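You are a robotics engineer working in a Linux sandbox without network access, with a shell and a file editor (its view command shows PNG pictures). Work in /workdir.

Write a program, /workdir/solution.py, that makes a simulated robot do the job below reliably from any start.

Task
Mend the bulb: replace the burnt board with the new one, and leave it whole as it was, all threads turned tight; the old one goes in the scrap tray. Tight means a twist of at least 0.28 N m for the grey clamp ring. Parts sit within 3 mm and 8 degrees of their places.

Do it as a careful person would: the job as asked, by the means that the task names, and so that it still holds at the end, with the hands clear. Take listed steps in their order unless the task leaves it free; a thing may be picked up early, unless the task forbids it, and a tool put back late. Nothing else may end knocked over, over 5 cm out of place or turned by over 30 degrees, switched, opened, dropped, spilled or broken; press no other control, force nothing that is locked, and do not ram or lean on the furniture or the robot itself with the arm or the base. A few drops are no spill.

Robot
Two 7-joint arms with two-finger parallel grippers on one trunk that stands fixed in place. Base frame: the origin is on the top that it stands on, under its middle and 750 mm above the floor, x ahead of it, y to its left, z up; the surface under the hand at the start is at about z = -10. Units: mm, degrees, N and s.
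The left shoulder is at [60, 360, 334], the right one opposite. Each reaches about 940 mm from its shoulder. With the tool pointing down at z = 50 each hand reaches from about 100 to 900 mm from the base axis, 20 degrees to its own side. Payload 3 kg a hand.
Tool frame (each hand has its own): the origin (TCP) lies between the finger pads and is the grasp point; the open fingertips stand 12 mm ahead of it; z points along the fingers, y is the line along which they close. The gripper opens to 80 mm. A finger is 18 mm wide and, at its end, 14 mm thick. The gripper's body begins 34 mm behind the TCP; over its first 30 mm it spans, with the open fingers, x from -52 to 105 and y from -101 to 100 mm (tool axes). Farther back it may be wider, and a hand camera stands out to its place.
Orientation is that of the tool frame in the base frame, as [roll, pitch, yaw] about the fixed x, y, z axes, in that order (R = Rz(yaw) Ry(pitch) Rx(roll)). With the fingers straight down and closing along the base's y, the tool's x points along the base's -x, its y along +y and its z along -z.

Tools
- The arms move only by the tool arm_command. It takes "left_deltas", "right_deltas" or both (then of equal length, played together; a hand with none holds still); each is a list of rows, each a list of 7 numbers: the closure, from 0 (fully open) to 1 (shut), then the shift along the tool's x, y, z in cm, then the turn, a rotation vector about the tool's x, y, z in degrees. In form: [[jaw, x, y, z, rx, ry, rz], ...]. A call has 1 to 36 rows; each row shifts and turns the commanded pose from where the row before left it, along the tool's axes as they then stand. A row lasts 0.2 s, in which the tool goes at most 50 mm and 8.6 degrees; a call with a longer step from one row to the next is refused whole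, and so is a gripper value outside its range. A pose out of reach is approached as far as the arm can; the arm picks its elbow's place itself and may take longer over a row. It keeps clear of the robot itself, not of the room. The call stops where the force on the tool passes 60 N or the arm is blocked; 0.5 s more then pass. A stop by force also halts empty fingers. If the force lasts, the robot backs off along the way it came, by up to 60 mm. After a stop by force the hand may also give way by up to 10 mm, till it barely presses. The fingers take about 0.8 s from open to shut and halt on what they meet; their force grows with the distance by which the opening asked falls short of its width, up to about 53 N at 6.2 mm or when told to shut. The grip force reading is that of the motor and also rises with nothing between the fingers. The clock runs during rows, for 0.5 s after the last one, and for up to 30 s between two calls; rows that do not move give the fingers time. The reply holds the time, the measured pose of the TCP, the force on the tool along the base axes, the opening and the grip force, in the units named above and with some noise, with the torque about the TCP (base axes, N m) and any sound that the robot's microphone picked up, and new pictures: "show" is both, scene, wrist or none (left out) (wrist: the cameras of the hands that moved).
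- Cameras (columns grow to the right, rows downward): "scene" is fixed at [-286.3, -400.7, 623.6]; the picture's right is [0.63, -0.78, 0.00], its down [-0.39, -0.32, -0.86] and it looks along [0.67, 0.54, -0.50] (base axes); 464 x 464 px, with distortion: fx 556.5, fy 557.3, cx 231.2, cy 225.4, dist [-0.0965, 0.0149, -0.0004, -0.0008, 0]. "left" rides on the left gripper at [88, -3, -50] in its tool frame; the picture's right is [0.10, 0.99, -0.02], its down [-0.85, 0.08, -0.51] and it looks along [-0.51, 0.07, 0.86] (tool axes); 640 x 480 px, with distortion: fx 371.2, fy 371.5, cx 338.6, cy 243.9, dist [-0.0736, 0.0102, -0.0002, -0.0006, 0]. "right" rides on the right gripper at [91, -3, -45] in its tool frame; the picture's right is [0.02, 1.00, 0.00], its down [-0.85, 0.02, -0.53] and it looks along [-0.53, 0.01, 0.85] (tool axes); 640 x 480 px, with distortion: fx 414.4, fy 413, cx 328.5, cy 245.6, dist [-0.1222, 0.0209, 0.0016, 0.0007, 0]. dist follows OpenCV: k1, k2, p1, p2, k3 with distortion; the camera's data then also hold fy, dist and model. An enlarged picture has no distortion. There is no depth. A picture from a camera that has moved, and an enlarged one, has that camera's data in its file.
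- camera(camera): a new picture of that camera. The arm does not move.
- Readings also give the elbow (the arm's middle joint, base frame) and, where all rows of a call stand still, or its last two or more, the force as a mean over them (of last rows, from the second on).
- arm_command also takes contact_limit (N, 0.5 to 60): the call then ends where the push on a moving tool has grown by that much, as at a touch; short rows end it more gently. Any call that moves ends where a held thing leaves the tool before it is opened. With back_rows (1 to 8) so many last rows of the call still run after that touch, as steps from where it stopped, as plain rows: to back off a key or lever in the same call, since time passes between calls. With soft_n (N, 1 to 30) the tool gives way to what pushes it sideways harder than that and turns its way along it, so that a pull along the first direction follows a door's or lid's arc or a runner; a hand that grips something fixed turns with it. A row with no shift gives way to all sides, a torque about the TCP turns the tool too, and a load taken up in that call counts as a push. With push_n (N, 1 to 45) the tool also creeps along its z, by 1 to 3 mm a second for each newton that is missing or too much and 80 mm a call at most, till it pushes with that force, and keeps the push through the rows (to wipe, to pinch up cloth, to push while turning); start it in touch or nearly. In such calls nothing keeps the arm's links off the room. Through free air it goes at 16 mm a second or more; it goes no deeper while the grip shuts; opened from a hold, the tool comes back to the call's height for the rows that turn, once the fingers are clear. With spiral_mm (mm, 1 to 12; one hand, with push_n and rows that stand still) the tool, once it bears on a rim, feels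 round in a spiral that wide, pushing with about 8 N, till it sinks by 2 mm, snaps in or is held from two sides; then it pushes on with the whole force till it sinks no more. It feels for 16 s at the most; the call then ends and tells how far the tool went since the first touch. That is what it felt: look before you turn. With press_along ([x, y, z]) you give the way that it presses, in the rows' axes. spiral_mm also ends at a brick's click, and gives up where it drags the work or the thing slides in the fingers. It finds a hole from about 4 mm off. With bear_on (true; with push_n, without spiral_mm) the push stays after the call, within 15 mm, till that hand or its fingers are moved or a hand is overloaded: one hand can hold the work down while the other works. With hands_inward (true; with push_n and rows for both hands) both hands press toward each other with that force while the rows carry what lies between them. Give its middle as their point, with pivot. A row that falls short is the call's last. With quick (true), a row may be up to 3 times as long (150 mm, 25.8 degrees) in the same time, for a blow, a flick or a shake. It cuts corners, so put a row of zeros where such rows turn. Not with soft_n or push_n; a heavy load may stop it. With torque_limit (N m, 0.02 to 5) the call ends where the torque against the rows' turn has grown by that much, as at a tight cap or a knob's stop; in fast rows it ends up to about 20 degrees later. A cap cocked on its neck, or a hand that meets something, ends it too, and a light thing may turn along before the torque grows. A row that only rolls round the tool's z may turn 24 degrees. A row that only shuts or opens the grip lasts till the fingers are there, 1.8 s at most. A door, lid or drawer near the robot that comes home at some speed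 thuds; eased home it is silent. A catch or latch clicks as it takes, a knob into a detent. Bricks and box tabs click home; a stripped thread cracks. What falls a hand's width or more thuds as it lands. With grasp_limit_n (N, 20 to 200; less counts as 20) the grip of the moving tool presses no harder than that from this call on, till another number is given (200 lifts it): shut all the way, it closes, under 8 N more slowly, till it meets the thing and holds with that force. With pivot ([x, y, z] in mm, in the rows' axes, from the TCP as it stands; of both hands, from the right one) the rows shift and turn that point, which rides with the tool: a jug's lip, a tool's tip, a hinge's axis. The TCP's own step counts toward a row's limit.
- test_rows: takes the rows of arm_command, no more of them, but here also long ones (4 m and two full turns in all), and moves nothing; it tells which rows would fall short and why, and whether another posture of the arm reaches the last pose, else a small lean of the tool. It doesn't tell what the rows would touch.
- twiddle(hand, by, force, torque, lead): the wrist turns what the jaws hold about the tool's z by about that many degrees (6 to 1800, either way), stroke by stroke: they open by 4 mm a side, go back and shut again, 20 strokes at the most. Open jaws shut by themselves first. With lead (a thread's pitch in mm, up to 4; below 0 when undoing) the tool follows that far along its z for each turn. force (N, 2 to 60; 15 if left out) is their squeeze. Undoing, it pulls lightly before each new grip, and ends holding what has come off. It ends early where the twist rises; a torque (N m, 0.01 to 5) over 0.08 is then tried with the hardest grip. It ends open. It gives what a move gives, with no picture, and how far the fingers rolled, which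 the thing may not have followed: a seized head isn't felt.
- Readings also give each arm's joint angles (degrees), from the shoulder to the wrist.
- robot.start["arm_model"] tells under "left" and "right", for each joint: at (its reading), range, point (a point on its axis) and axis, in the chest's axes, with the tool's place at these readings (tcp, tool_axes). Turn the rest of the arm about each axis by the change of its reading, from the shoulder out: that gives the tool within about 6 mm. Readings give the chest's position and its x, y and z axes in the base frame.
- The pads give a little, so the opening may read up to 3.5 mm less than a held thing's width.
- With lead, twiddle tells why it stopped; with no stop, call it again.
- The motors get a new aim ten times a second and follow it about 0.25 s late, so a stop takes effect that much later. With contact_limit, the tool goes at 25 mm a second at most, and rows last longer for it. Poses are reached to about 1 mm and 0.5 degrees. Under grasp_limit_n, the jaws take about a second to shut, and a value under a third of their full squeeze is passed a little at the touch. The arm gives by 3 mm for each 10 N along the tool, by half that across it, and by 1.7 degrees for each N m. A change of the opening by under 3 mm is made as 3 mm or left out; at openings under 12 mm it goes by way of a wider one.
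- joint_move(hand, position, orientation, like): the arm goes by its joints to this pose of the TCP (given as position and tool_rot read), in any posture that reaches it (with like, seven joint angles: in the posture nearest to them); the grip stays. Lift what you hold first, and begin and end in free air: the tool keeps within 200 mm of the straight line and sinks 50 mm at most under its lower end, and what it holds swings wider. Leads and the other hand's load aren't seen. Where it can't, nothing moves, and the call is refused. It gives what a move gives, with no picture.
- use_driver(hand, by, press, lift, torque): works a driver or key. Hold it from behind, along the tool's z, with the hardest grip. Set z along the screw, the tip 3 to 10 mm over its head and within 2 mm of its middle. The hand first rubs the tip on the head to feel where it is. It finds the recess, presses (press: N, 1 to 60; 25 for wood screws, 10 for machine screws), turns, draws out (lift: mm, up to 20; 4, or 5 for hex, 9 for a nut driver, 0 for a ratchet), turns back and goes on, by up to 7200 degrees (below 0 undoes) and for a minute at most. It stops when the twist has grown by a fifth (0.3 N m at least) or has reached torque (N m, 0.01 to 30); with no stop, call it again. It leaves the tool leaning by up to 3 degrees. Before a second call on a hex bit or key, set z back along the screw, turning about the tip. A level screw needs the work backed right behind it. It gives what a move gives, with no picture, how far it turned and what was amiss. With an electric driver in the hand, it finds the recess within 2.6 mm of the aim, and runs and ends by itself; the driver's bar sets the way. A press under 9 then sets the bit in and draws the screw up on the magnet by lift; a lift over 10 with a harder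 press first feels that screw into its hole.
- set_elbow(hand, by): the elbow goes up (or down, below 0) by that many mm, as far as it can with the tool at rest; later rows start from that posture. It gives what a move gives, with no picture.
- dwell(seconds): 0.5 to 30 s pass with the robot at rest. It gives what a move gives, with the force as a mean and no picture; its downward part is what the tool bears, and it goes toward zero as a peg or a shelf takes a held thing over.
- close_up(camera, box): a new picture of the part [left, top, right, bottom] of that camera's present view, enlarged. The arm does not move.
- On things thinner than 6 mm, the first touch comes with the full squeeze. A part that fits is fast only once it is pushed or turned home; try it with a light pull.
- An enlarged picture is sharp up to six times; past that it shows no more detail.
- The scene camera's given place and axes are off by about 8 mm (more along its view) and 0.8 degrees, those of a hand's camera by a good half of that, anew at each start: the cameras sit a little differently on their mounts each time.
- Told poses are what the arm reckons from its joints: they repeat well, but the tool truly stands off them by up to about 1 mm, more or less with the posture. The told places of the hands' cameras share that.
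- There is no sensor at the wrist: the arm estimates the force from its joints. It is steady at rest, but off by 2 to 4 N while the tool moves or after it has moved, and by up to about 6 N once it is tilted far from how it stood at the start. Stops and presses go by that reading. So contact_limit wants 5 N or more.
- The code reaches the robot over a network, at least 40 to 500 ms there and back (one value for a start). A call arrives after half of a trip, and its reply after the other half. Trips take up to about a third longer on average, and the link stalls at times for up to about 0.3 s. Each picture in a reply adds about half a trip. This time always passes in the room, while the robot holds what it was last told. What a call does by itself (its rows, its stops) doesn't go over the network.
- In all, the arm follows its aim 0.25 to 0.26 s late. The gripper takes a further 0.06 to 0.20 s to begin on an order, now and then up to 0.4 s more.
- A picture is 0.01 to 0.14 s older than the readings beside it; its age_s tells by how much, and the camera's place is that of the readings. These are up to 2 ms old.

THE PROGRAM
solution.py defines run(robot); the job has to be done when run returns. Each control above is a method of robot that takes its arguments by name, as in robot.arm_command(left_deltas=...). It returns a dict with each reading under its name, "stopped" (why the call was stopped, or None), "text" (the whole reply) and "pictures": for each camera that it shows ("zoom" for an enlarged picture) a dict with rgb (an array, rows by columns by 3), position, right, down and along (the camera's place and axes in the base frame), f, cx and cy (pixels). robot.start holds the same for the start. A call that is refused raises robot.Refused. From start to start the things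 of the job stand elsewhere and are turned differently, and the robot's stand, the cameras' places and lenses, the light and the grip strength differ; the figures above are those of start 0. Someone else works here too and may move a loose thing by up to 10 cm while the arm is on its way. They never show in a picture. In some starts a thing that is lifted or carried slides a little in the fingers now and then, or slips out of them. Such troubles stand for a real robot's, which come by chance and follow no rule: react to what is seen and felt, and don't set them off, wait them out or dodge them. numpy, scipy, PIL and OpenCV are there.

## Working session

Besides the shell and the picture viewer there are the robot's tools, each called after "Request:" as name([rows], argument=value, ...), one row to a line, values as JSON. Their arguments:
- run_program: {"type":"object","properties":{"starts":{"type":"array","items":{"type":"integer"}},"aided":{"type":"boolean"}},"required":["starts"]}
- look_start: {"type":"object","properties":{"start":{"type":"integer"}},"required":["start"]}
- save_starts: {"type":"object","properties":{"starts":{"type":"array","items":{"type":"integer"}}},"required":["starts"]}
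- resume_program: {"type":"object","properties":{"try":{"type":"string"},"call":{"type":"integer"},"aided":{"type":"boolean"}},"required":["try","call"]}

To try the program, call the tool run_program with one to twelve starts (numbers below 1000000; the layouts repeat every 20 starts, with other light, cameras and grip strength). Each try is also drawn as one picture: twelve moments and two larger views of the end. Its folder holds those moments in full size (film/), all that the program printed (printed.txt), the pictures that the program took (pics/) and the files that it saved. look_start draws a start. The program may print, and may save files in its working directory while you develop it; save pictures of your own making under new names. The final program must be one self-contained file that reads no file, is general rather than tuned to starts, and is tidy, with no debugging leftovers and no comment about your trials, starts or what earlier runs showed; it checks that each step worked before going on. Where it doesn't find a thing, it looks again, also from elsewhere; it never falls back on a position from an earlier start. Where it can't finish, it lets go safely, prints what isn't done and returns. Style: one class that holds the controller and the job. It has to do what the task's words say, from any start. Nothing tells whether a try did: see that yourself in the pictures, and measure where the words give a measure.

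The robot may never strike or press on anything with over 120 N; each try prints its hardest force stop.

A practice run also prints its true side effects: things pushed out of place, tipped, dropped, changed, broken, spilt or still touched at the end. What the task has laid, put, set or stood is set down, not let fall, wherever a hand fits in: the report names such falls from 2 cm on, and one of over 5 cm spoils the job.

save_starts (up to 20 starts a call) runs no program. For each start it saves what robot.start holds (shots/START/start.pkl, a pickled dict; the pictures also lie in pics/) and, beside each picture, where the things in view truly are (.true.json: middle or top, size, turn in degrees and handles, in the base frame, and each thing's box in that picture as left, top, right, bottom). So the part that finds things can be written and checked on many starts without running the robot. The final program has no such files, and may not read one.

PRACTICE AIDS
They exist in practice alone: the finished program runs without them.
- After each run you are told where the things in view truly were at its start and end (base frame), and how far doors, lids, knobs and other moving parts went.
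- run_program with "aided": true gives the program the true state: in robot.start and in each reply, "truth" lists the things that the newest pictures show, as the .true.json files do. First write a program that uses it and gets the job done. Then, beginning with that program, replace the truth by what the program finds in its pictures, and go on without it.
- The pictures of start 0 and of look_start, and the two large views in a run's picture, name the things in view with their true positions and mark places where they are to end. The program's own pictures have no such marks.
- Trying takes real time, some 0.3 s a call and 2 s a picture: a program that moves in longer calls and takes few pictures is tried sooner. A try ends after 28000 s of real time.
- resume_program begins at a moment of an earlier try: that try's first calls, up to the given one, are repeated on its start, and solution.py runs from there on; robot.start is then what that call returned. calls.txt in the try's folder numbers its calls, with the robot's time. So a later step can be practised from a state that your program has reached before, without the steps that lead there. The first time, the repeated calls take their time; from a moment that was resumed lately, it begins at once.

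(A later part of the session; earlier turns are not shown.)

View /workdir/pics/sc0.png

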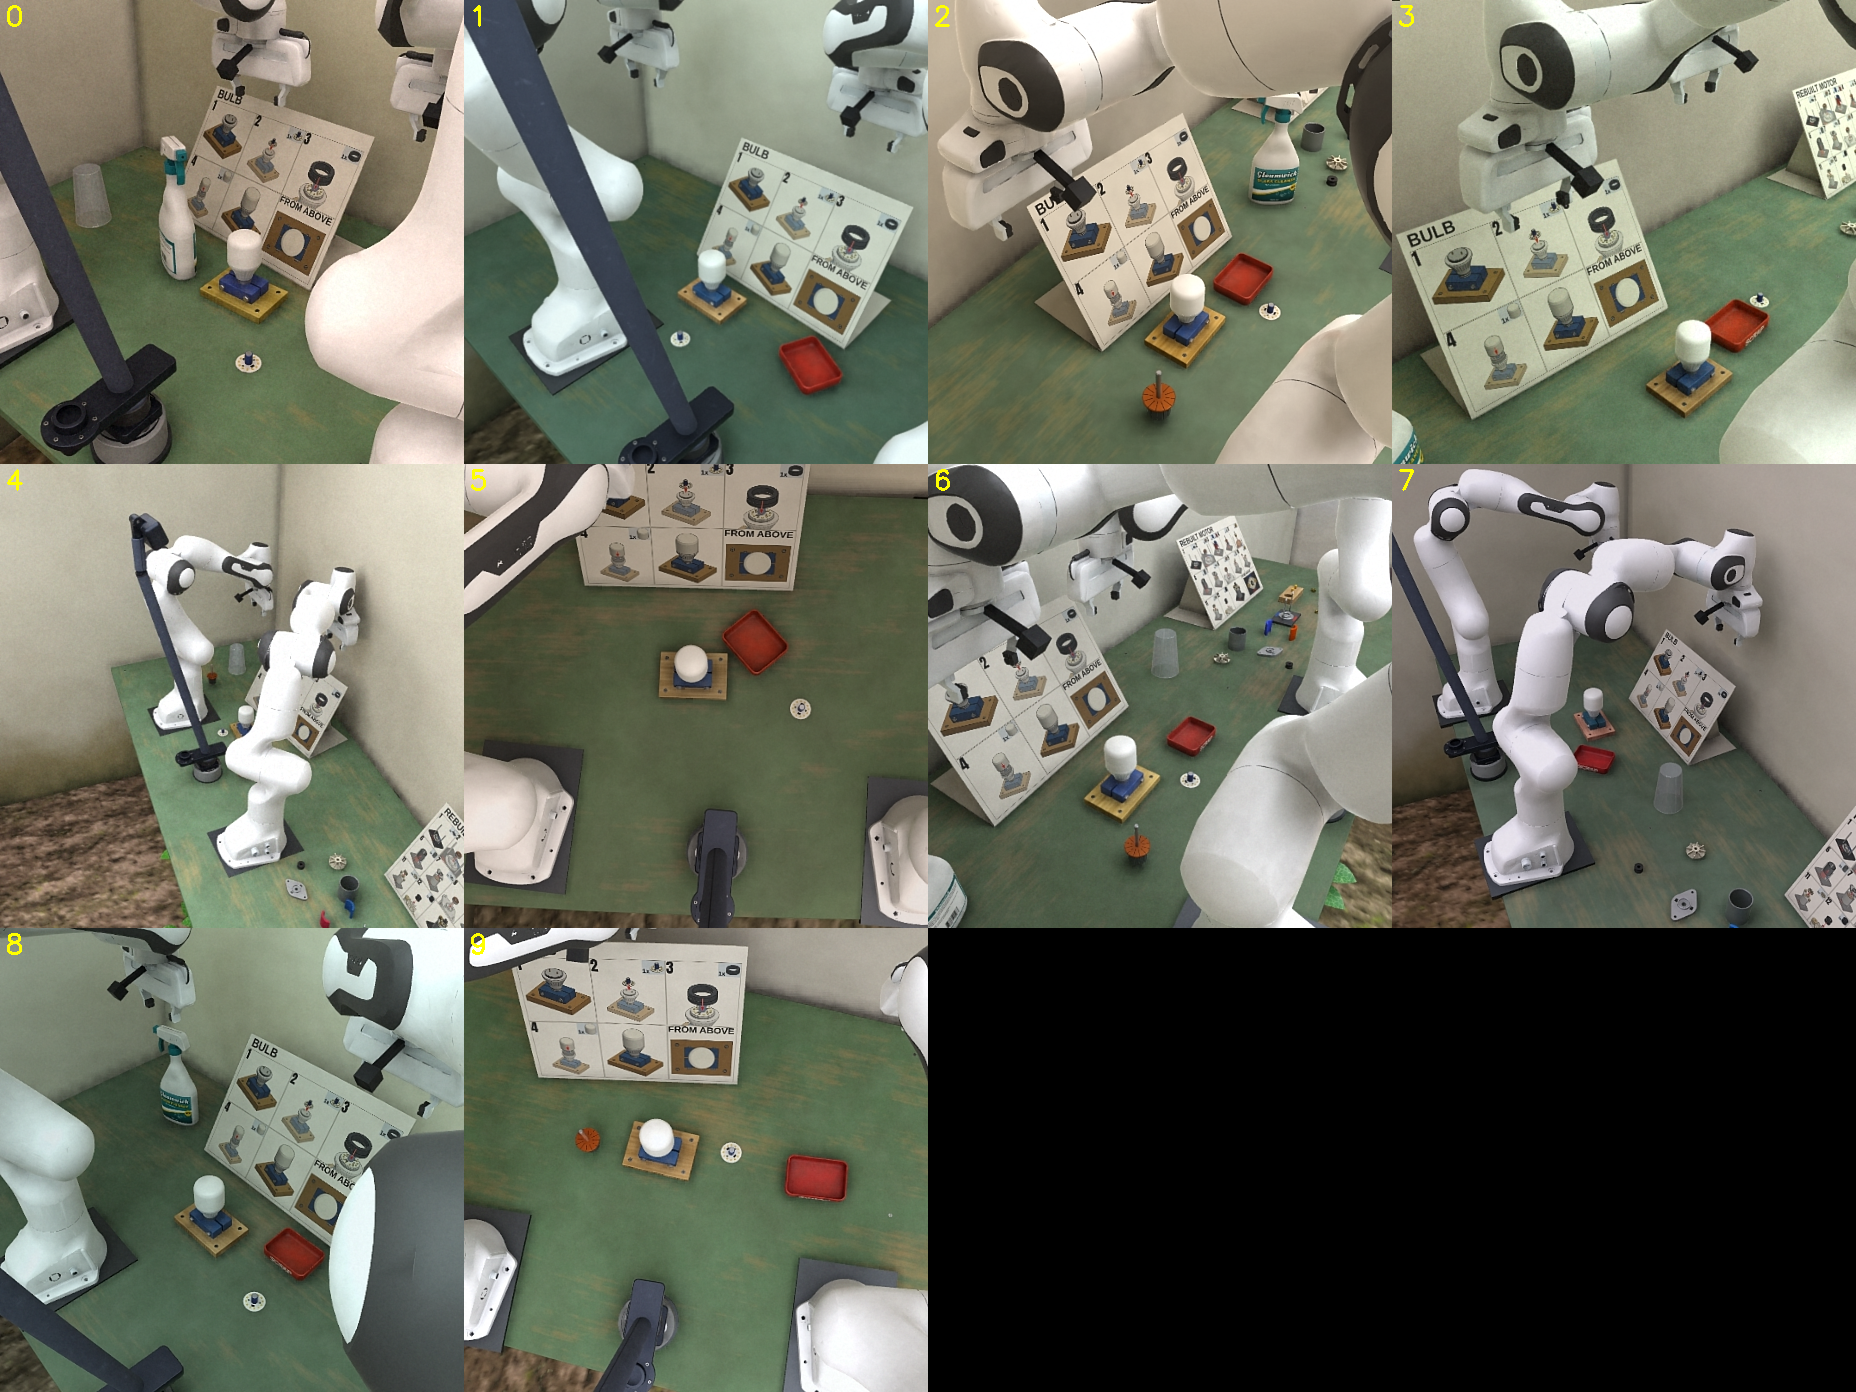

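View /workdir/pics/sc1.png

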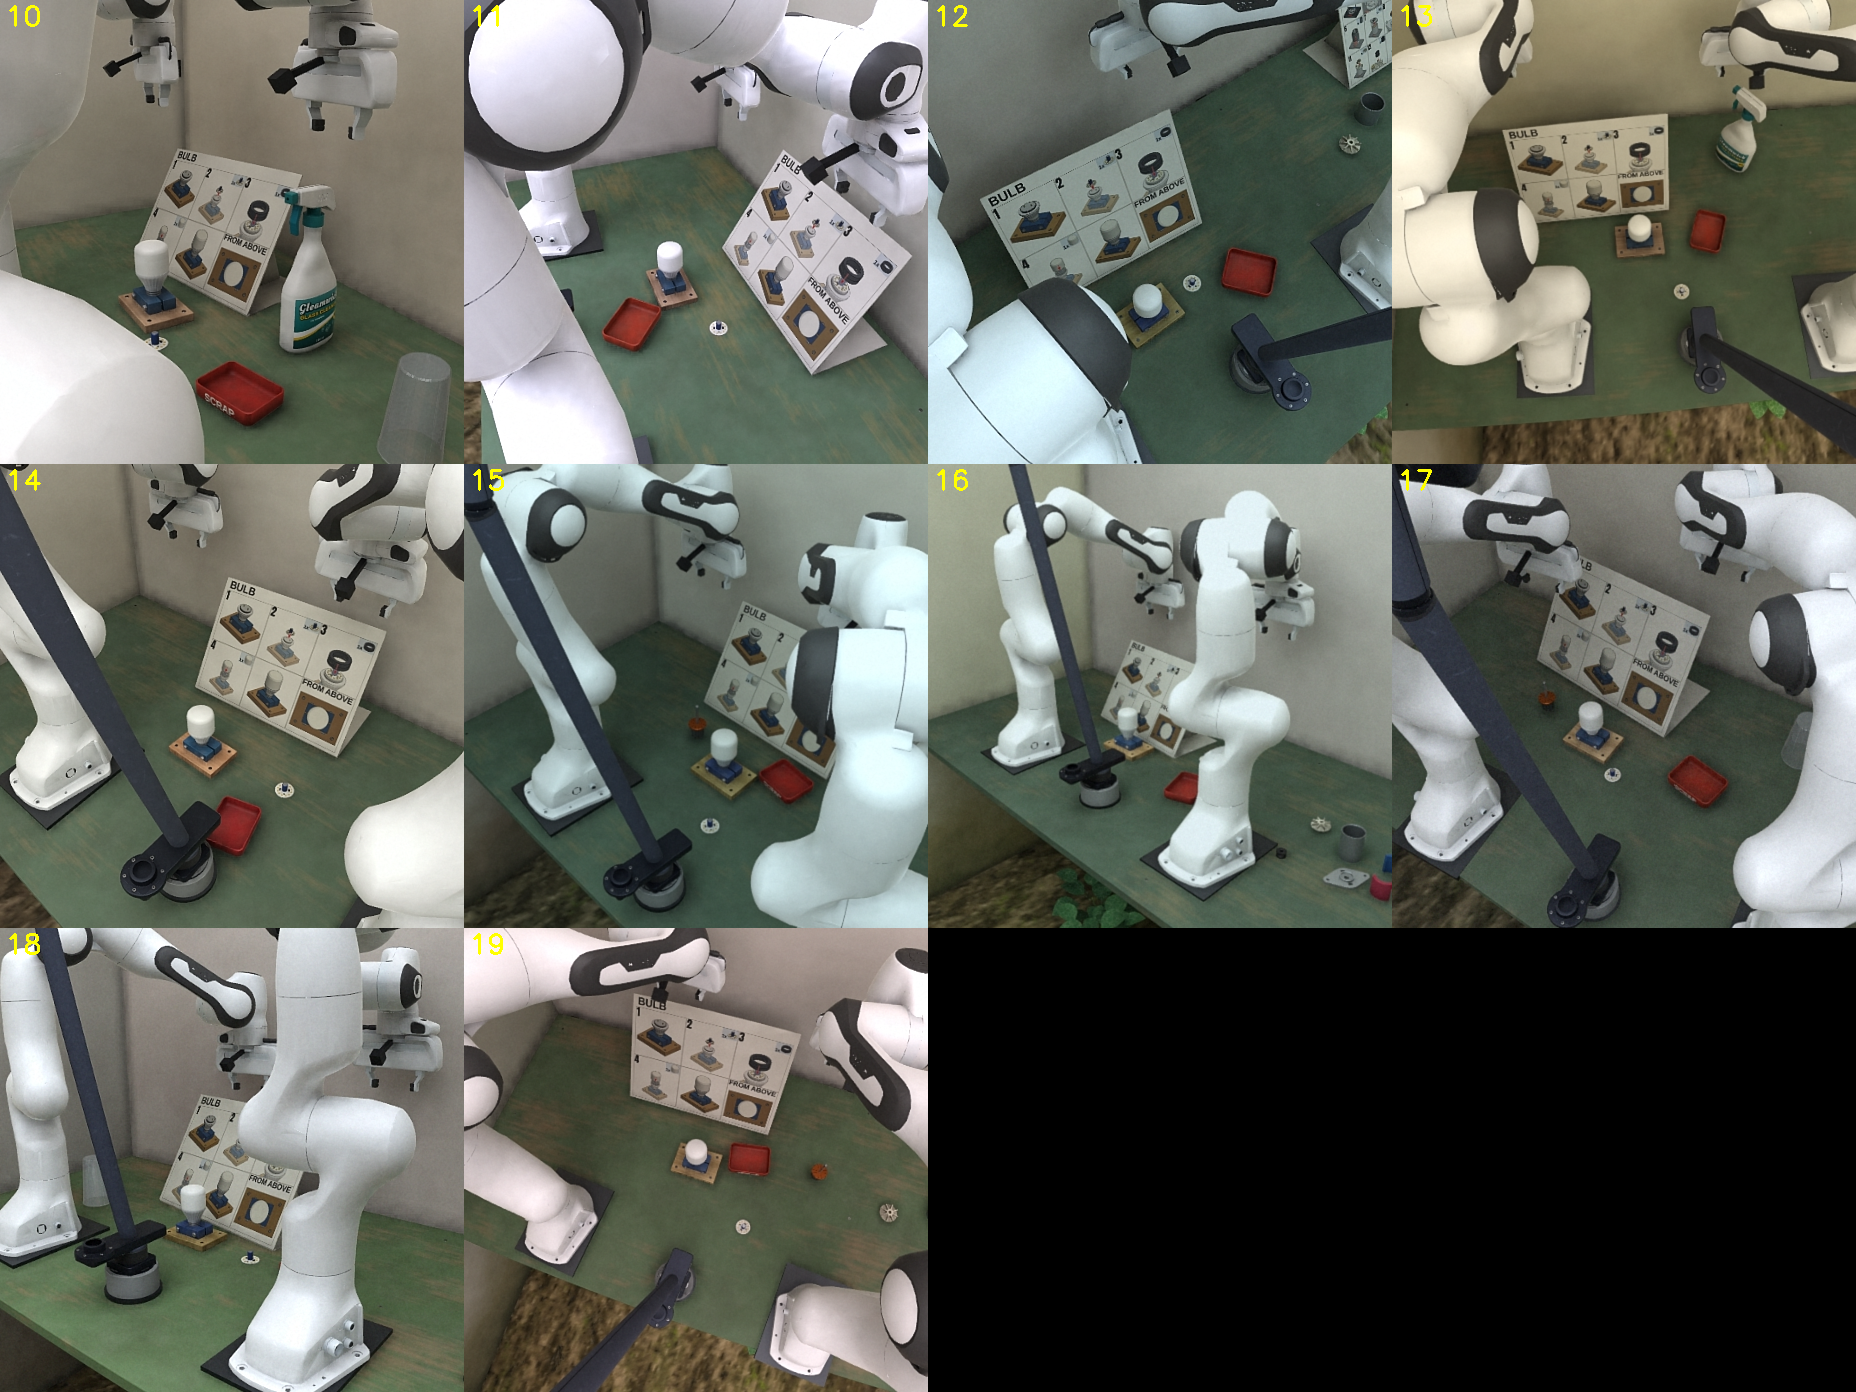

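```bash
mkdir -p /workdir/dev && cd /workdir && cat > dev/base.py <<'EOF'
import numpy as np, cv2, pickle
from scipy.spatial.transform import Rotation as Rot

def down(yaw=0.0, tilt=0.0):
    """yaw 0: camera towards base -x; tilt>0 turns camera view toward straight down"""
    return Rot.from_euler('z', yaw, degrees=True).as_matrix() @ np.diag([-1., 1, -1]) @ Rot.from_euler('y', tilt, degrees=True).as_matrix()

class B:
    def __init__(s, robot):
        s.r = robot; s.last = robot.start
        s.jaw = {h: (0.0 if s.last[h+'_grip_width']>78 else 1.0 if s.last[h+'_grip_force']>5 else 1-s.last[h+'_grip_width']/80) for h in ('left','right')}
        s.n = 0
    def pose(s, h):
        return np.array(s.last[h+'_position'], float), Rot.from_euler('xyz', s.last[h+'_tool_rot'], degrees=True).as_matrix()
    def rep(s, h, tag=''):
        l = s.last
        known=('clock','left_','right_','chest','pictures')
        extra=[t for t in l['text'].split('\n') if not t.startswith(known)]
        print(tag, 't', l['clock'], l[h+'_position'], l[h+'_tool_rot'], 'F', l[h+'_contact_force'], 'M', l[h+'_moment'], 'w', l[h+'_grip_width'], l[h+'_grip_force'], 'q', l[h+'_joint angles'], 'STOP', l['stopped'], extra)
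    def rows(s, h, rows, **kw):
        for i in range(0, len(rows), 36):
            s.last = s.r.arm_command(**{h+'_deltas': [[float(v) for v in r] for r in rows[i:i+36]]}, **kw)
            s.jaw[h]=rows[i:i+36][-1][0]
            if s.last['stopped']: break
        return s.last
    def plan(s, h, p, R=None, jaw=None, step=45, astep=8):
        p0, R0 = s.pose(h)
        if R is None: R = R0
        if jaw is None: jaw = s.jaw[h]
        d = np.array(p, float) - p0
        rv = Rot.from_matrix(R0.T @ R).as_rotvec(degrees=True)
        n = int(max(1, np.ceil(np.linalg.norm(d)/step), np.ceil(np.linalg.norm(rv)/astep)))
        rows = []
        for i in range(n):
            Ri = R0 @ Rot.from_rotvec(rv*i/n, degrees=True).as_matrix()
            rows.append([jaw, *(Ri.T @ d/n/10), *(rv/n)])
        return rows
    def move(s, h, p, R=None, jaw=None, step=45, astep=8, **kw):
        s.rows(h, s.plan(h,p,R,jaw,step,astep), **kw)
        s.rep(h, f'move {np.round(p,1)}')
        return s.last
    def grip(s, h, jaw, n=1, **kw):
        s.rows(h, [[jaw,0,0,0,0,0,0]]*n, **kw); s.rep(h, f'grip {jaw}')
    def call(s, name, **kw):
        s.last = getattr(s.r, name)(**kw); s.rep(kw.get('hand','right'), f'{name} {kw}')
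        return s.last
    def pic(s, cam, name=None):
        r = s.r.camera(camera=cam); p = r['pictures'][cam]
        if 'truth' in r: s.truth = r['truth']
        s.save(p, name, r); return p
    def save(s,p,name,r):
        s.n+=1
        if name:
            pickle.dump(dict(p, truth=r.get('truth'), pose={h:s.pose(h) for h in ('left','right')}), open(name+'.pkl','wb'))
            cv2.imwrite(name+'.png', p['rgb'][:,:,::-1])
    def zoom(s, cam, box, name=None):
        r = s.r.close_up(camera=cam, box=[int(v) for v in box]); p = r['pictures']['zoom']
        if 'truth' in r: s.truth = r['truth']
        s.save(p, name, r); return p
    def zoom_at(s, cam, p, X, rad, name=None):
        u = project(p, X); d = (np.array(X)-p['position'])@p['along']; r = max(rad*p['f']/d, 40)
        return s.zoom(cam, [max(0,u[0]-r), max(0,u[1]-r), min(640,u[0]+r), min(480,u[1]+r)], name)

def project(p, X):
    X = np.asarray(X, float) - p['position']
    z = X @ p['along']; x = X @ p['right']/z; y = X @ p['down']/z
    if 'dist' in p and p['dist'] is not None:
        k1,k2,p1,p2,k3 = p['dist']; r2 = x*x+y*y; g = 1+k1*r2+k2*r2**2+k3*r2**3
        x, y = x*g+2*p1*x*y+p2*(r2+2*x*x), y*g+p1*(r2+2*y*y)+2*p2*x*y
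    return np.stack([p['f']*x+p['cx'], p.get('fy',p['f'])*y+p['cy']], -1)

def thing(truth, name):
    t = truth['things'] if isinstance(truth, dict) else truth
    for x in t:
        if name in x['name']: return x
EOF
cat > dev/e1.py <<'EOF'
def run(robot):
    b = B(robot)
    T = robot.start['truth']; print(T)
    dome = np.array(thing(T,'dome')['centre']); nb = np.array(thing(T,'new board')['centre'])
    b.zoom('left',[0,130,180,270],'lf3'); b.zoom('left',[230,180,400,340],'lf2'); b.zoom('left',[410,90,540,230],'lf4'); b.zoom('left',[420,240,600,400],'lf1'); b.zoom('left',[160,310,260,390],'lf2b')
    b.move('left',[400,450,400],down(0))
    h='right'
    b.move(h,[330,-100,380],down(0,32))
    b.pic(h,'ov0')
    b.move(h,[330,50,380],down(0,32))
    b.pic(h,'ov1')
    b.move(h,[nb[0],nb[1],150],down(60))
    p=b.pic(h,'nb0')
    b.move(h,[nb[0],nb[1],50],down(60))
    p=b.pic(h,'nb1'); z=b.zoom_at(h,p,nb-[0,0,8],30,'nb1z'); print({k:v for k,v in z.items() if k!='rgb'},z['rgb'].shape)
    b.move(h,[nb[0],nb[1],180],down(60))
    b.move(h,[dome[0],dome[1],180],down(60))
    p=b.pic(h,'d0'); b.zoom_at(h,p,dome,50,'d0z')
    print(b.truth)
EOF
cat dev/base.py dev/e1.py > solution.py
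```

```text
(no output)
```

Request:
run_program(starts=[0], aided=true)

```text
start 0: the program ran to its end; ended at 15 s after 19 calls; force stops 0; side effects: none; picture: runs/004_start0/film.png
truly, at the start (base frame, mm): new board middle [219.0, -33.0, 1.0], turned -15.0 degrees; white bulb dome middle [348.0, 76.0, 99.0], turned -89.0 degrees; leaflet middle [561.0, 184.0, 123.0], turned -98.0 degrees; spray bottle middle [339.0, 275.0, 125.0], turned 62.0 degrees; frosted plastic cup middle [396.0, -324.0, 53.0], turned 87.0 degrees
truly, at the end (base frame, mm): new board middle [148.0, -103.0, 1.0], turned -15.0 degrees; white bulb dome middle [348.0, 76.0, 99.0], turned -89.0 degrees; spray bottle middle [339.0, 275.0, 125.0], turned 62.0 degrees; leaflet middle [561.0, 184.0, 123.0], turned -98.0 degrees; scrap tray middle [368.0, -128.0, 3.0], turned -81.0 degrees; copper armature middle [441.0, 562.0, 49.0], turned -155.0 degrees
] M [-0.19, -0.28, 0.22] w 80.1 0.2 q [22.4, -16.0, 10.7, 127.1, 19.1, 96.5, 29.4] STOP None ["right joints allow a turn about the tool's z of: [90.0, -240.0]"]
move [330  50 380] t 7.0 [330.9, 50.9, 380.2] [179.8, -32.1, 179.8] F [-0.1, -0.5, -0.2] M [-0.05, -0.25, -0.02] w 80.1 0.1 q [28.2, 1.4, 18.9, 109.4, 22.7, 91.9, 43.6] STOP None ["right joints allow a turn about the tool's z of: [70.0, -250.0]"]
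move [219. -33. 150.] t 9.7 [219.8, -34.8, 150.2] [-179.8, 0.0, -119.7] F [0.6, -0.4, 1.6] M [-0.05, 0.04, 0.01] w 80.1 0.1 q [38.4, -11.6, 28.1, 162.7, 11.3, 28.0, -4.3] STOP None ["right joints allow a turn about the tool's z of: [160.0, -210.0]"]
move [219. -33.  50.] t 11.4 [218.6, -32.2, 49.5] [179.8, 0.0, -120.3] F [-1.3, 0.4, 1.1] M [-0.1, -0.34, 0.05] w 80.1 0.0 q [39.0, 12.9, 18.6, 159.8, -26.1, 8.8, 23.3] STOP None ["right joints allow a turn about the tool's z of: [160.0, -260.0]"]
{'position': array([ 176.3, -113.7,   94.9]), 'right': array([-0.874 ,  0.4859,  0.0069]), 'down': array([0.4149, 0.7387, 0.5312]), 'along': array([ 0.253 ,  0.4671, -0.8473]), 'f': 1054.5, 'cx': 313.5, 'cy': 55.4, 'age_s': 0.053} (480, 640, 3)
move [219. -33. 180.] t 13.1 [218.2, -33.7, 180.3] [-179.9, 0.2, -119.8] F [0.6, -0.2, 1.2] M [0.0, 0.06, -0.05] w 80.1 0.0 q [36.4, -18.2, 30.9, 161.9, 16.1, 34.7, -7.5] STOP None ["right joints allow a turn about the tool's z of: [160.0, -220.0]"]
move [348.  76. 180.] t 14.8 [349.1, 75.9, 179.1] [-180.0, -0.4, -120.0] F [-0.8, 0.2, 2.3] M [-0.12, -0.17, -0.13] w 80.1 0.2 q [27.0, 10.3, 29.3, 131.9, -8.0, 39.7, 2.1] STOP None ["right joints allow a turn about the tool's z of: [120.0, -240.0]"]
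[{'name': 'new board', 'centre': [148.0, -103.0, 1.0], 'size': [41.0, 41.0, 22.0], 'yaw': -15.0, 'tilt': 0, 'foot_top_z': [-10.0, 12.0]}, {'name': 'white bulb dome', 'centre': [348.0, 76.0, 99.0], 'size': [60.0, 60.0, 49.0], 'yaw': -89.0, 'tilt': 0, 'foot_top_z': [75.0, 124.0]}, {'name': 'spray bottle', 'centre': [339.0, 275.0, 125.0], 'size': [111.0, 58.0, 270.0], 'yaw': 62.0, 'tilt': 0, 'foot_top_z': [-10.0, 260.0]}, {'name': 'leaflet', 'centre': [561.0, 184.0, 123.0], 'size': [421.0, 193.0, 266.0], 'yaw': -98.0, 'tilt': 0, 'foot_top_z': [-10.0, 256.0]}, {'name': 'scrap tray', 'centre': [368.0, -128.0, 3.0], 'size': [116.0, 88.0, 24.0], 'yaw': -81.0, 'tilt': 0, 'foot_top_z': [-10.0, 15.0]}, {'name': 'copper armature', 'centre': [441.0, 562.0, 49.0], 'size': [50.0, 50.0, 117.0], 'yaw': -155.0, 'tilt': 0, 'foot_top_z': [-10.0, 107.0]}]
```

```bash
cd /workdir && ls runs/004_start0 runs/004_start0/*/ && cat runs/004_start0/calls.txt | cut -c1-200 && cat > dev/mont.py <<'EOF'
import sys,cv2,numpy as np,os
def mont(files,out,cols=3,w=640):
    ims=[]
    for f in files:
        im=cv2.imread(f) if isinstance(f,str) else f
        im=cv2.resize(im,(w,w*3//4),interpolation=cv2.INTER_AREA)
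        if isinstance(f,str): cv2.putText(im,'/'.join(f.split('/')[-2:])[-40:],(5,15),0,0.5,(0,255,255),1)
        ims.append(im)
    while len(ims)%cols: ims.append(ims[0]*0)
    cv2.imwrite(out,np.vstack([np.hstack(ims[i:i+cols]) for i in range(0,len(ims),cols)]))
if __name__=='__main__':
    mont(sys.argv[3:],'/workdir/pics/m.png',int(sys.argv[1]),int(sys.argv[2]))
EOF
```

```text
runs/004_start0:
calls.txt
d0.pkl
d0.png
d0z.pkl
d0z.png
film
film.png
lf1.pkl
lf1.png
lf2.pkl
lf2.png
lf2b.pkl
lf2b.png
lf3.pkl
lf3.png
lf4.pkl
lf4.png
nb0.pkl
nb0.png
nb1.pkl
nb1.png
nb1z.pkl
nb1z.png
ov0.pkl
ov0.png
ov1.pkl
ov1.png
pics
printed.txt
solution.py

runs/004_start0/film/:
00_0s.png
01_0s.png
02_5s.png
03_5s.png
04_5s.png
05_5s.png
06_11s.png
07_11s.png
08_11s.png
09_11s.png
10_15s.png
11_15s.png

runs/004_start0/pics/:
000_left.json
000_left.png
000_right.json
000_right.png
000_scene.json
000_scene.png
001_zoom.json
001_zoom.png
002_zoom.json
002_zoom.png
003_zoom.json
003_zoom.png
004_zoom.json
004_zoom.png
005_zoom.json
005_zoom.png
009_right.json
009_right.png
011_right.json
011_right.png
013_right.json
013_right.png
016_right.json
016_right.png
017_zoom.json
017_zoom.png
020_right.json
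020_right.png
021_zoom.json
021_zoom.png
1 0.1 s close_up
2 0.5 s close_up
3 0.7 s close_up
4 0.9 s close_up
5 1.2 s close_up
6 3.3 s arm_command
7 5.2 s arm_command
8 5.3 s camera
9 7.0 s arm_command
10 7.1 s camera
11 9.7 s arm_command
12 9.9 s camera
13 11.4 s arm_command
14 11.6 s camera
15 11.8 s close_up
16 13.1 s arm_command
17 14.8 s arm_command
18 14.9 s camera
19 15.2 s close_up
```

```bash
cd /workdir/runs/004_start0 && python3 ../../dev/mont.py 3 640 lf1.png lf2.png lf3.png lf4.png ov0.png ov1.png nb0.png d0.png d0z.png; head -c 2500 printed.txt | tail -c 1300
```

```text
40.0]"]
move [330  50 380] t 7.0 [330.9, 50.9, 380.2] [179.8, -32.1, 179.8] F [-0.1, -0.5, -0.2] M [-0.05, -0.25, -0.02] w 80.1 0.1 q [28.2, 1.4, 18.9, 109.4, 22.7, 91.9, 43.6] STOP None ["right joints allow a turn about the tool's z of: [70.0, -250.0]"]
move [219. -33. 150.] t 9.7 [219.8, -34.8, 150.2] [-179.8, 0.0, -119.7] F [0.6, -0.4, 1.6] M [-0.05, 0.04, 0.01] w 80.1 0.1 q [38.4, -11.6, 28.1, 162.7, 11.3, 28.0, -4.3] STOP None ["right joints allow a turn about the tool's z of: [160.0, -210.0]"]
move [219. -33.  50.] t 11.4 [218.6, -32.2, 49.5] [179.8, 0.0, -120.3] F [-1.3, 0.4, 1.1] M [-0.1, -0.34, 0.05] w 80.1 0.0 q [39.0, 12.9, 18.6, 159.8, -26.1, 8.8, 23.3] STOP None ["right joints allow a turn about the tool's z of: [160.0, -260.0]"]
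{'position': array([ 176.3, -113.7,   94.9]), 'right': array([-0.874 ,  0.4859,  0.0069]), 'down': array([0.4149, 0.7387, 0.5312]), 'along': array([ 0.253 ,  0.4671, -0.8473]), 'f': 1054.5, 'cx': 313.5, 'cy': 55.4, 'age_s': 0.053} (480, 640, 3)
move [219. -33. 180.] t 13.1 [218.2, -33.7, 180.3] [-179.9, 0.2, -119.8] F [0.6, -0.2, 1.2] M [0.0, 0.06, -0.05] w 80.1 0.0 q [36.4, -18.2, 30.9, 161.9, 16.1, 34.7, -7.5] STOP None ["right joints allow a turn about the tool's z of: [160.0, -220.0]"]
move [348.  76. 180.] t 14.8 [349.1, 75.9, 179.1] [-
```

View /workdir/pics/m.png

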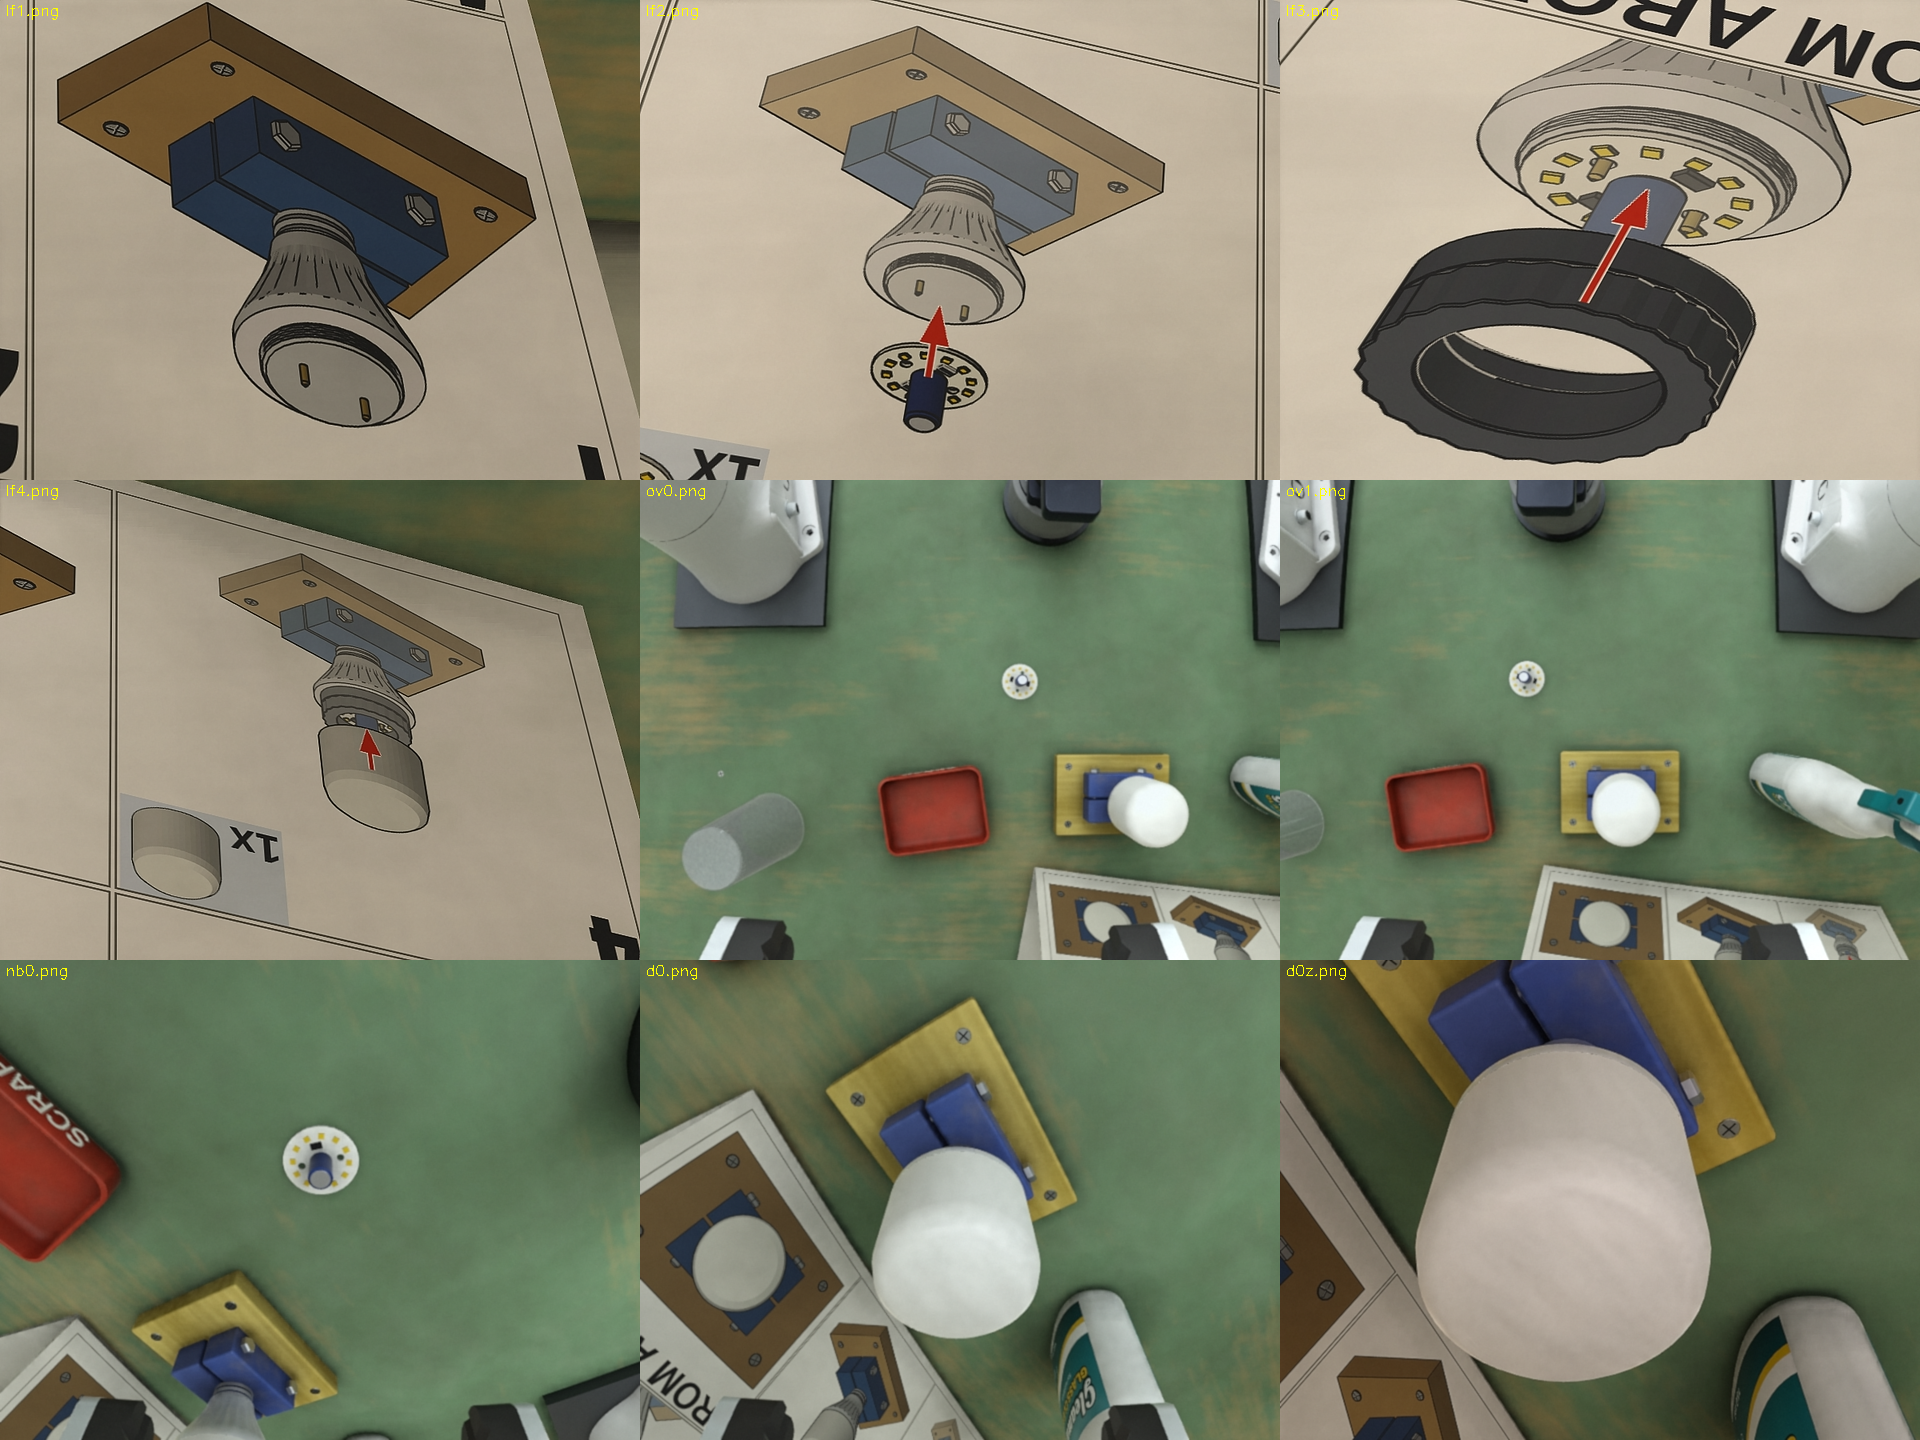

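```bash
cd /workdir && cat > dev/e2.py <<'EOF'
def run(robot):
    b = B(robot); h='right'
    x,y=348,76
    R=down(30)
    b.move(h,[x,y,150],R)
    b.move(h,[x,y,102],R,step=15)
    b.move(h,[x,y,102],R,step=15)
    b.pic(h,'g0')
    b.grip(h,1.0,grasp_limit_n=30)
    b.grip(h,1.0,n=3)
    b.pic(h,'g1')
    for i in range(14):
        b.rows(h,[[1,0,0,-0.1,0,0,0]]); b.rep(h,'pull')
        if b.last[h+'_contact_force'][2]<-35: break
    b.pic(h,'g2'); print(b.truth)
EOF
cat dev/base.py dev/e2.py > solution.py
```

```text
(no output)
```

Request:
resume_program(try="runs/004_start0", call=19, aided=true)

```text
start 0: the program ran to its end; ended at 37 s after 22 calls; force stops 0; side effects: bulb dome is still touched; picture: runs/005_start0/film.png
truly, at the start (base frame, mm): new board middle [219.0, -33.0, 1.0], turned -15.0 degrees; white bulb dome middle [348.0, 76.0, 99.0], turned -89.0 degrees; leaflet middle [561.0, 184.0, 123.0], turned -98.0 degrees; spray bottle middle [339.0, 275.0, 125.0], turned 62.0 degrees; frosted plastic cup middle [396.0, -324.0, 53.0], turned 87.0 degrees
truly, at the end (base frame, mm): new board middle [148.0, -103.0, 1.0], turned -15.0 degrees; grey clamp ring middle [348.0, 76.0, 84.0], turned -89.0 degrees; white bulb dome middle [347.0, 76.0, 113.0], turned -89.0 degrees; spray bottle middle [339.0, 275.0, 125.0], turned 62.0 degrees; leaflet middle [561.0, 184.0, 123.0], turned -98.0 degrees; scrap tray middle [368.0, -128.0, 3.0], turned -81.0 degrees; copper armature middle [441.0, 562.0, 49.0], turned -155.0 degrees
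132.7, -14.4, 30.7, 36.6] STOP None ["right joints allow a turn about the tool's z of: [90.0, -280.0]"]
pull t 32.7 [347.5, 75.8, 111.1] [-179.6, 0.0, -149.7] F [0.2, -1.7, 0.4] M [0.17, -0.09, 0.06] w 58.8 26.3 q [33.4, 18.8, 22.1, 132.7, -14.3, 30.8, 36.6] STOP None ["right joints allow a turn about the tool's z of: [90.0, -280.0]"]
pull t 33.5 [347.6, 75.5, 112.1] [-179.6, 0.0, -149.7] F [0.0, -0.8, -0.6] M [0.08, -0.05, -0.03] w 58.8 26.7 q [33.4, 18.7, 22.1, 132.7, -14.2, 30.9, 36.5] STOP None ["right joints allow a turn about the tool's z of: [90.0, -280.0]"]
pull t 34.3 [347.4, 75.6, 112.9] [-179.6, 0.0, -149.7] F [-0.5, -1.0, 0.0] M [0.07, -0.12, -0.09] w 58.8 26.3 q [33.3, 18.5, 22.2, 132.7, -14.1, 31.0, 36.4] STOP None ["right joints allow a turn about the tool's z of: [90.0, -280.0]"]
pull t 35.2 [347.5, 75.5, 113.8] [-179.6, 0.0, -149.7] F [-0.9, -0.9, -0.5] M [0.11, -0.17, -0.04] w 58.8 25.9 q [33.3, 18.4, 22.3, 132.7, -14.0, 31.1, 36.3] STOP None ["right joints allow a turn about the tool's z of: [90.0, -280.0]"]
pull t 36.0 [347.5, 75.6, 114.8] [-179.6, 0.0, -149.7] F [0.0, 0.0, -0.2] M [-0.02, 0.02, -0.09] w 58.8 26.1 q [33.3, 18.3, 22.3, 132.7, -13.9, 31.2, 36.3] STOP None ["right joints allow a turn about the tool's z of: [90.0, -280.0]"]
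pull t 36.9 [347.4, 75.5, 115.7] [-179.6, 0.0, -149.7] F [0.3, 0.8, 0.5] M [-0.07, 0.09, -0.14] w 58.8 26.0 q [33.2, 18.1, 22.4, 132.7, -13.8, 31.3, 36.2] STOP None ["right joints allow a turn about the tool's z of: [90.0, -280.0]"]
[{'name': 'new board', 'centre': [148.0, -103.0, 1.0], 'size': [41.0, 41.0, 22.0], 'yaw': -15.0, 'tilt': 0, 'foot_top_z': [-10.0, 12.0]}, {'name': 'grey clamp ring', 'centre': [348.0, 76.0, 84.0], 'size': [52.0, 52.0, 17.0], 'yaw': -89.0, 'tilt': 0, 'foot_top_z': [75.0, 92.0]}, {'name': 'white bulb dome', 'centre': [347.0, 76.0, 113.0], 'size': [60.0, 60.0, 49.0], 'yaw': -89.0, 'tilt': 0, 'foot_top_z': [88.0, 137.0]}, {'name': 'spray bottle', 'centre': [339.0, 275.0, 125.0], 'size': [111.0, 58.0, 270.0], 'yaw': 62.0, 'tilt': 0, 'foot_top_z': [-10.0, 260.0]}, {'name': 'leaflet', 'centre': [561.0, 184.0, 123.0], 'size': [421.0, 193.0, 266.0], 'yaw': -98.0, 'tilt': 0, 'foot_top_z': [-10.0, 256.0]}, {'name': 'scrap tray', 'centre': [368.0, -128.0, 3.0], 'size': [116.0, 88.0, 24.0], 'yaw': -81.0, 'tilt': 0, 'foot_top_z': [-10.0, 15.0]}, {'name': 'copper armature', 'centre': [441.0, 562.0, 49.0], 'size': [50.0, 50.0, 117.0], 'yaw': -155.0, 'tilt': 0, 'foot_top_z': [-10.0, 107.0]}]
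```

```bash
cd /workdir && sed -e 's/ q \[[^]]*\]//' -e 's/"right joints allow[^"]*"//' runs/005_start0/printed.txt | head -14; cat runs/005_start0/calls.txt | tail -3
sed -i "s/known=('clock','left_','right_','chest','pictures')/known=('clock','left_','right_','chest','pictures','right joints','left joints')/; s/'q', l\[h+'_joint angles'\], //" dev/base.py
```

```text
move [348  76 150] t 16.6 [348.0, 76.2, 150.3] [179.8, 0.0, -150.4] F [-0.6, 1.1, 0.9] M [-0.18, -0.01, 0.12] w 80.1 0.0 STOP None []
move [348  76 102] t 18.1 [348.1, 76.4, 101.5] [179.9, -0.1, -149.7] F [0.3, -0.4, 1.1] M [0.07, -0.09, -0.02] w 80.1 0.0 STOP None []
move [348  76 102] t 18.9 [348.0, 76.5, 102.7] [-179.7, 0.0, -149.7] F [-1.3, -0.4, 0.9] M [0.0, -0.16, -0.05] w 80.1 0.0 STOP None []
grip 1.0 t 21.0 [347.9, 76.5, 102.5] [-179.6, 0.0, -149.7] F [-0.8, 0.1, 1.1] M [-0.05, -0.07, -0.04] w 58.8 27.3 STOP None []
grip 1.0 t 22.3 [347.9, 76.5, 102.5] [-179.6, 0.0, -149.7] F [-0.7, 0.2, 1.4] M [-0.06, -0.08, -0.04] w 58.8 26.6 STOP None []
pull t 24.1 [347.9, 76.5, 102.5] [-179.6, 0.0, -149.7] F [0.0, 1.4, -1.8] M [-0.04, -0.1, -0.02] w 58.8 26.2 STOP None []
pull t 24.9 [347.9, 76.5, 102.5] [-179.6, -0.1, -149.7] F [0.0, 1.5, -4.8] M [-0.03, -0.12, -0.01] w 58.8 26.3 STOP None []
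pull t 25.7 [347.9, 76.5, 102.5] [-179.6, -0.1, -149.6] F [0.5, 2.0, -7.7] M [-0.02, -0.1, -0.01] w 58.8 26.3 STOP None []
pull t 26.8 [347.9, 76.5, 102.5] [-179.6, -0.1, -149.6] F [0.9, 2.8, -11.3] M [-0.05, -0.09, 0.0] w 58.8 26.3 STOP None []
pull t 27.6 [347.8, 76.5, 102.5] [-179.6, -0.1, -149.6] F [1.7, 3.8, -13.6] M [-0.02, -0.08, -0.01] w 58.8 25.9 STOP None []
pull t 28.5 [347.8, 76.5, 102.5] [-179.7, -0.1, -149.6] F [2.0, 4.6, -16.3] M [-0.02, -0.11, 0.02] w 58.8 26.0 STOP None []
pull t 30.2 [347.4, 75.9, 108.3] [-179.6, 0.0, -149.7] F [-0.6, 1.2, -0.2] M [-0.12, -0.1, -0.08] w 58.8 25.9 STOP None [, 'heard: pop']
pull t 31.9 [347.2, 75.7, 110.4] [-179.6, 0.0, -149.7] F [-0.1, 0.1, 0.6] M [0.0, 0.01, 0.03] w 58.8 26.3 STOP None []
pull t 32.7 [347.5, 75.8, 111.1] [-179.6, 0.0, -149.7] F [0.2, -1.7, 0.4] M [0.17, -0.09, 0.06] w 58.8 26.3 STOP None []
39 36.0 s arm_command
40 36.9 s arm_command
41 37.0 s camera
```

```bash
cd /workdir && cat > dev/e3.py <<'EOF'
def run(robot):
    b = B(robot); h='right'
    x,y=348,76
    R=down(30)
    b.move(h,[x,y,170],R)
    b.move(h,[230,-20,170],R)
    b.move(h,[230,-20,30],R)
    b.move(h,[230,-20,5],R,step=3,contact_limit=6)
    b.grip(h,0.0)
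    b.move(h,[230,-20,170],R)
    b.move(h,[x,y,170],R)
    for k,yaw in enumerate((30,-30,90)):
        b.move(h,[x,y,125],down(yaw))
        p=b.pic(h,f'r{k}'); b.zoom_at(h,p,[x,y,85],36,f'r{k}z'); print(b.truth)
    b.move(h,[x,y,125],R)
    b.grip(h,0.1)
    b.move(h,[x,y,93],R,step=5,contact_limit=8)
    b.pic(h,'r3')
    b.grip(h,1.0,grasp_limit_n=200)
    for i in range(5):
        b.rows(h,[[1,0,0,0,0,0,-1]]*2); b.rep(h,'turn')
    b.call('twiddle',hand=h,by=-720,force=30,torque=1.0,lead=-1.5)
    print(b.last['text'])
    b.pic(h,'r4'); print(thing(b.truth,'ring'))
EOF
cat dev/base.py dev/e3.py > solution.py
```

```text
(no output)
```

Request:
resume_program(try="runs/005_start0", call=41, aided=true)

```text
start 0: the program ran to its end; ended at 120 s after 28 calls; force stops 0; side effects: the hand isn't clear of bulb ring; bulb ring was turned back after it was tightened; picture: runs/006_start0/film.png
truly, at the start (base frame, mm): new board middle [219.0, -33.0, 1.0], turned -15.0 degrees; white bulb dome middle [348.0, 76.0, 99.0], turned -89.0 degrees; leaflet middle [561.0, 184.0, 123.0], turned -98.0 degrees; spray bottle middle [339.0, 275.0, 125.0], turned 62.0 degrees; frosted plastic cup middle [396.0, -324.0, 53.0], turned 87.0 degrees
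truly, at the end (base frame, mm): new board middle [148.0, -103.0, 1.0], turned -15.0 degrees; grey clamp ring middle [348.0, 76.0, 87.0], turned -81.0 degrees; white bulb dome middle [230.0, -20.0, 15.0], turned -90.0 degrees; burnt board middle [348.0, 76.0, 91.0], turned -89.0 degrees; scrap tray top [368.0, -128.0, -6.0], turned -81.0 degrees; spray bottle middle [339.0, 275.0, 125.0], turned 62.0 degrees; scrap tray middle [368.0, -128.0, 3.0], turned -81.0 degrees; leaflet middle [561.0, 184.0, 123.0], turned -98.0 degrees; copper armature middle [441.0, 562.0, 49.0], turned -155.0 degrees
-98.0, 'tilt': 0, 'foot_top_z': [-10.0, 256.0]}, {'name': 'copper armature', 'centre': [441.0, 562.0, 49.0], 'size': [50.0, 50.0, 117.0], 'yaw': -155.0, 'tilt': 0, 'foot_top_z': [-10.0, 107.0]}]
move [348  76 125] t 57.5 [348.3, 75.5, 125.6] [179.8, -0.2, -150.1] F [-0.7, -0.3, 1.5] M [-0.04, -0.22, -0.1] w 80.1 0.1 STOP None []
grip 0.1 t 58.5 [348.2, 75.5, 125.4] [179.8, -0.2, -149.9] F [-0.8, -0.6, 1.6] M [-0.01, -0.22, -0.12] w 72.0 0.2 STOP None []
move [348  76  93] t 60.5 [347.9, 76.4, 93.3] [179.8, -0.2, -149.9] F [-0.4, -1.3, 1.5] M [0.08, -0.05, -0.01] w 72.0 0.0 STOP None []
grip 1.0 t 62.5 [348.0, 76.5, 93.3] [-179.7, -0.1, -149.8] F [-2.3, -0.8, 0.8] M [-0.02, -0.1, 0.1] w 51.0 52.8 STOP None []
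turn t 63.6 [348.0, 76.5, 93.3] [-179.7, -0.1, -148.6] F [-1.6, 0.9, 0.6] M [-0.11, -0.08, -0.28] w 51.0 52.8 STOP None []
turn t 64.6 [348.0, 76.5, 93.3] [-179.7, -0.1, -146.4] F [-0.4, 0.1, 1.4] M [-0.11, -0.1, -0.3] w 51.0 52.4 STOP None []
turn t 65.6 [348.0, 76.5, 93.4] [-179.7, -0.1, -144.4] F [-0.8, 0.3, 1.2] M [-0.01, -0.2, -0.33] w 51.0 53.5 STOP None []
turn t 66.7 [348.0, 76.5, 93.4] [-179.7, -0.1, -142.3] F [-0.8, 0.5, 1.3] M [-0.01, -0.15, -0.23] w 51.0 52.7 STOP None []
turn t 67.7 [348.0, 76.5, 93.4] [-179.7, -0.1, -140.2] F [0.3, 1.5, 1.3] M [-0.24, -0.02, -0.17] w 51.0 53.1 STOP None []
twiddle {'hand': 'right', 'by': -720, 'force': 30, 'torque': 1.0, 'lead': -1.5} t 119.8 [348.1, 76.5, 97.4] [180.0, -0.1, 40.3] F [-0.7, -0.1, 0.1] M [0.11, -0.13, -0.03] w 64.8 0.2 STOP None ['fingers rolled: -720.0', 'strokes: 5']
clock: 119.8
left_position: [399.6, 449.8, 399.5]
left_tool_rot: [180.0, 0.0, 180.0]
left_contact_force: [-2.1, -1.2, 0.6]
left_mean force: [-2.06, -1.19, 0.61]
left_moment: [0.25, 0.12, 0.07]
left_grip_width: 80.1
left_grip_force: 0.0
left_joint angles: [0.2, -38.8, -12.2, 143.9, -7.9, 74.4, -7.2]
left_elbow: [-75.0, 377.8, 631.1]
right_position: [348.1, 76.5, 97.4]
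right_tool_rot: [180.0, -0.1, 40.3]
right_contact_force: [-0.7, -0.1, 0.1]
right_mean force: [-0.75, -0.14, 0.38]
right_moment: [0.11, -0.13, -0.03]
right_grip_width: 64.8
right_grip_force: 0.2
right_joint angles: [0.4, 33.6, 53.6, 129.8, -46.1, 38.2, -132.3]
right_elbow: [275.1, -292.0, 569.8]
chest position: [0.1, 0.1, 334.1]
chest axes: [[1.0, 0.0, 0.0], [0.0, 1.0, 0.0], [0.0, 0.0, 1.0]]
fingers rolled: -720.0
strokes: 5
{'name': 'grey clamp ring', 'centre': [348.0, 76.0, 87.0], 'size': [52.0, 52.0, 17.0], 'yaw': -81.0, 'tilt': 0, 'foot_top_z': [78.0, 95.0]}
```

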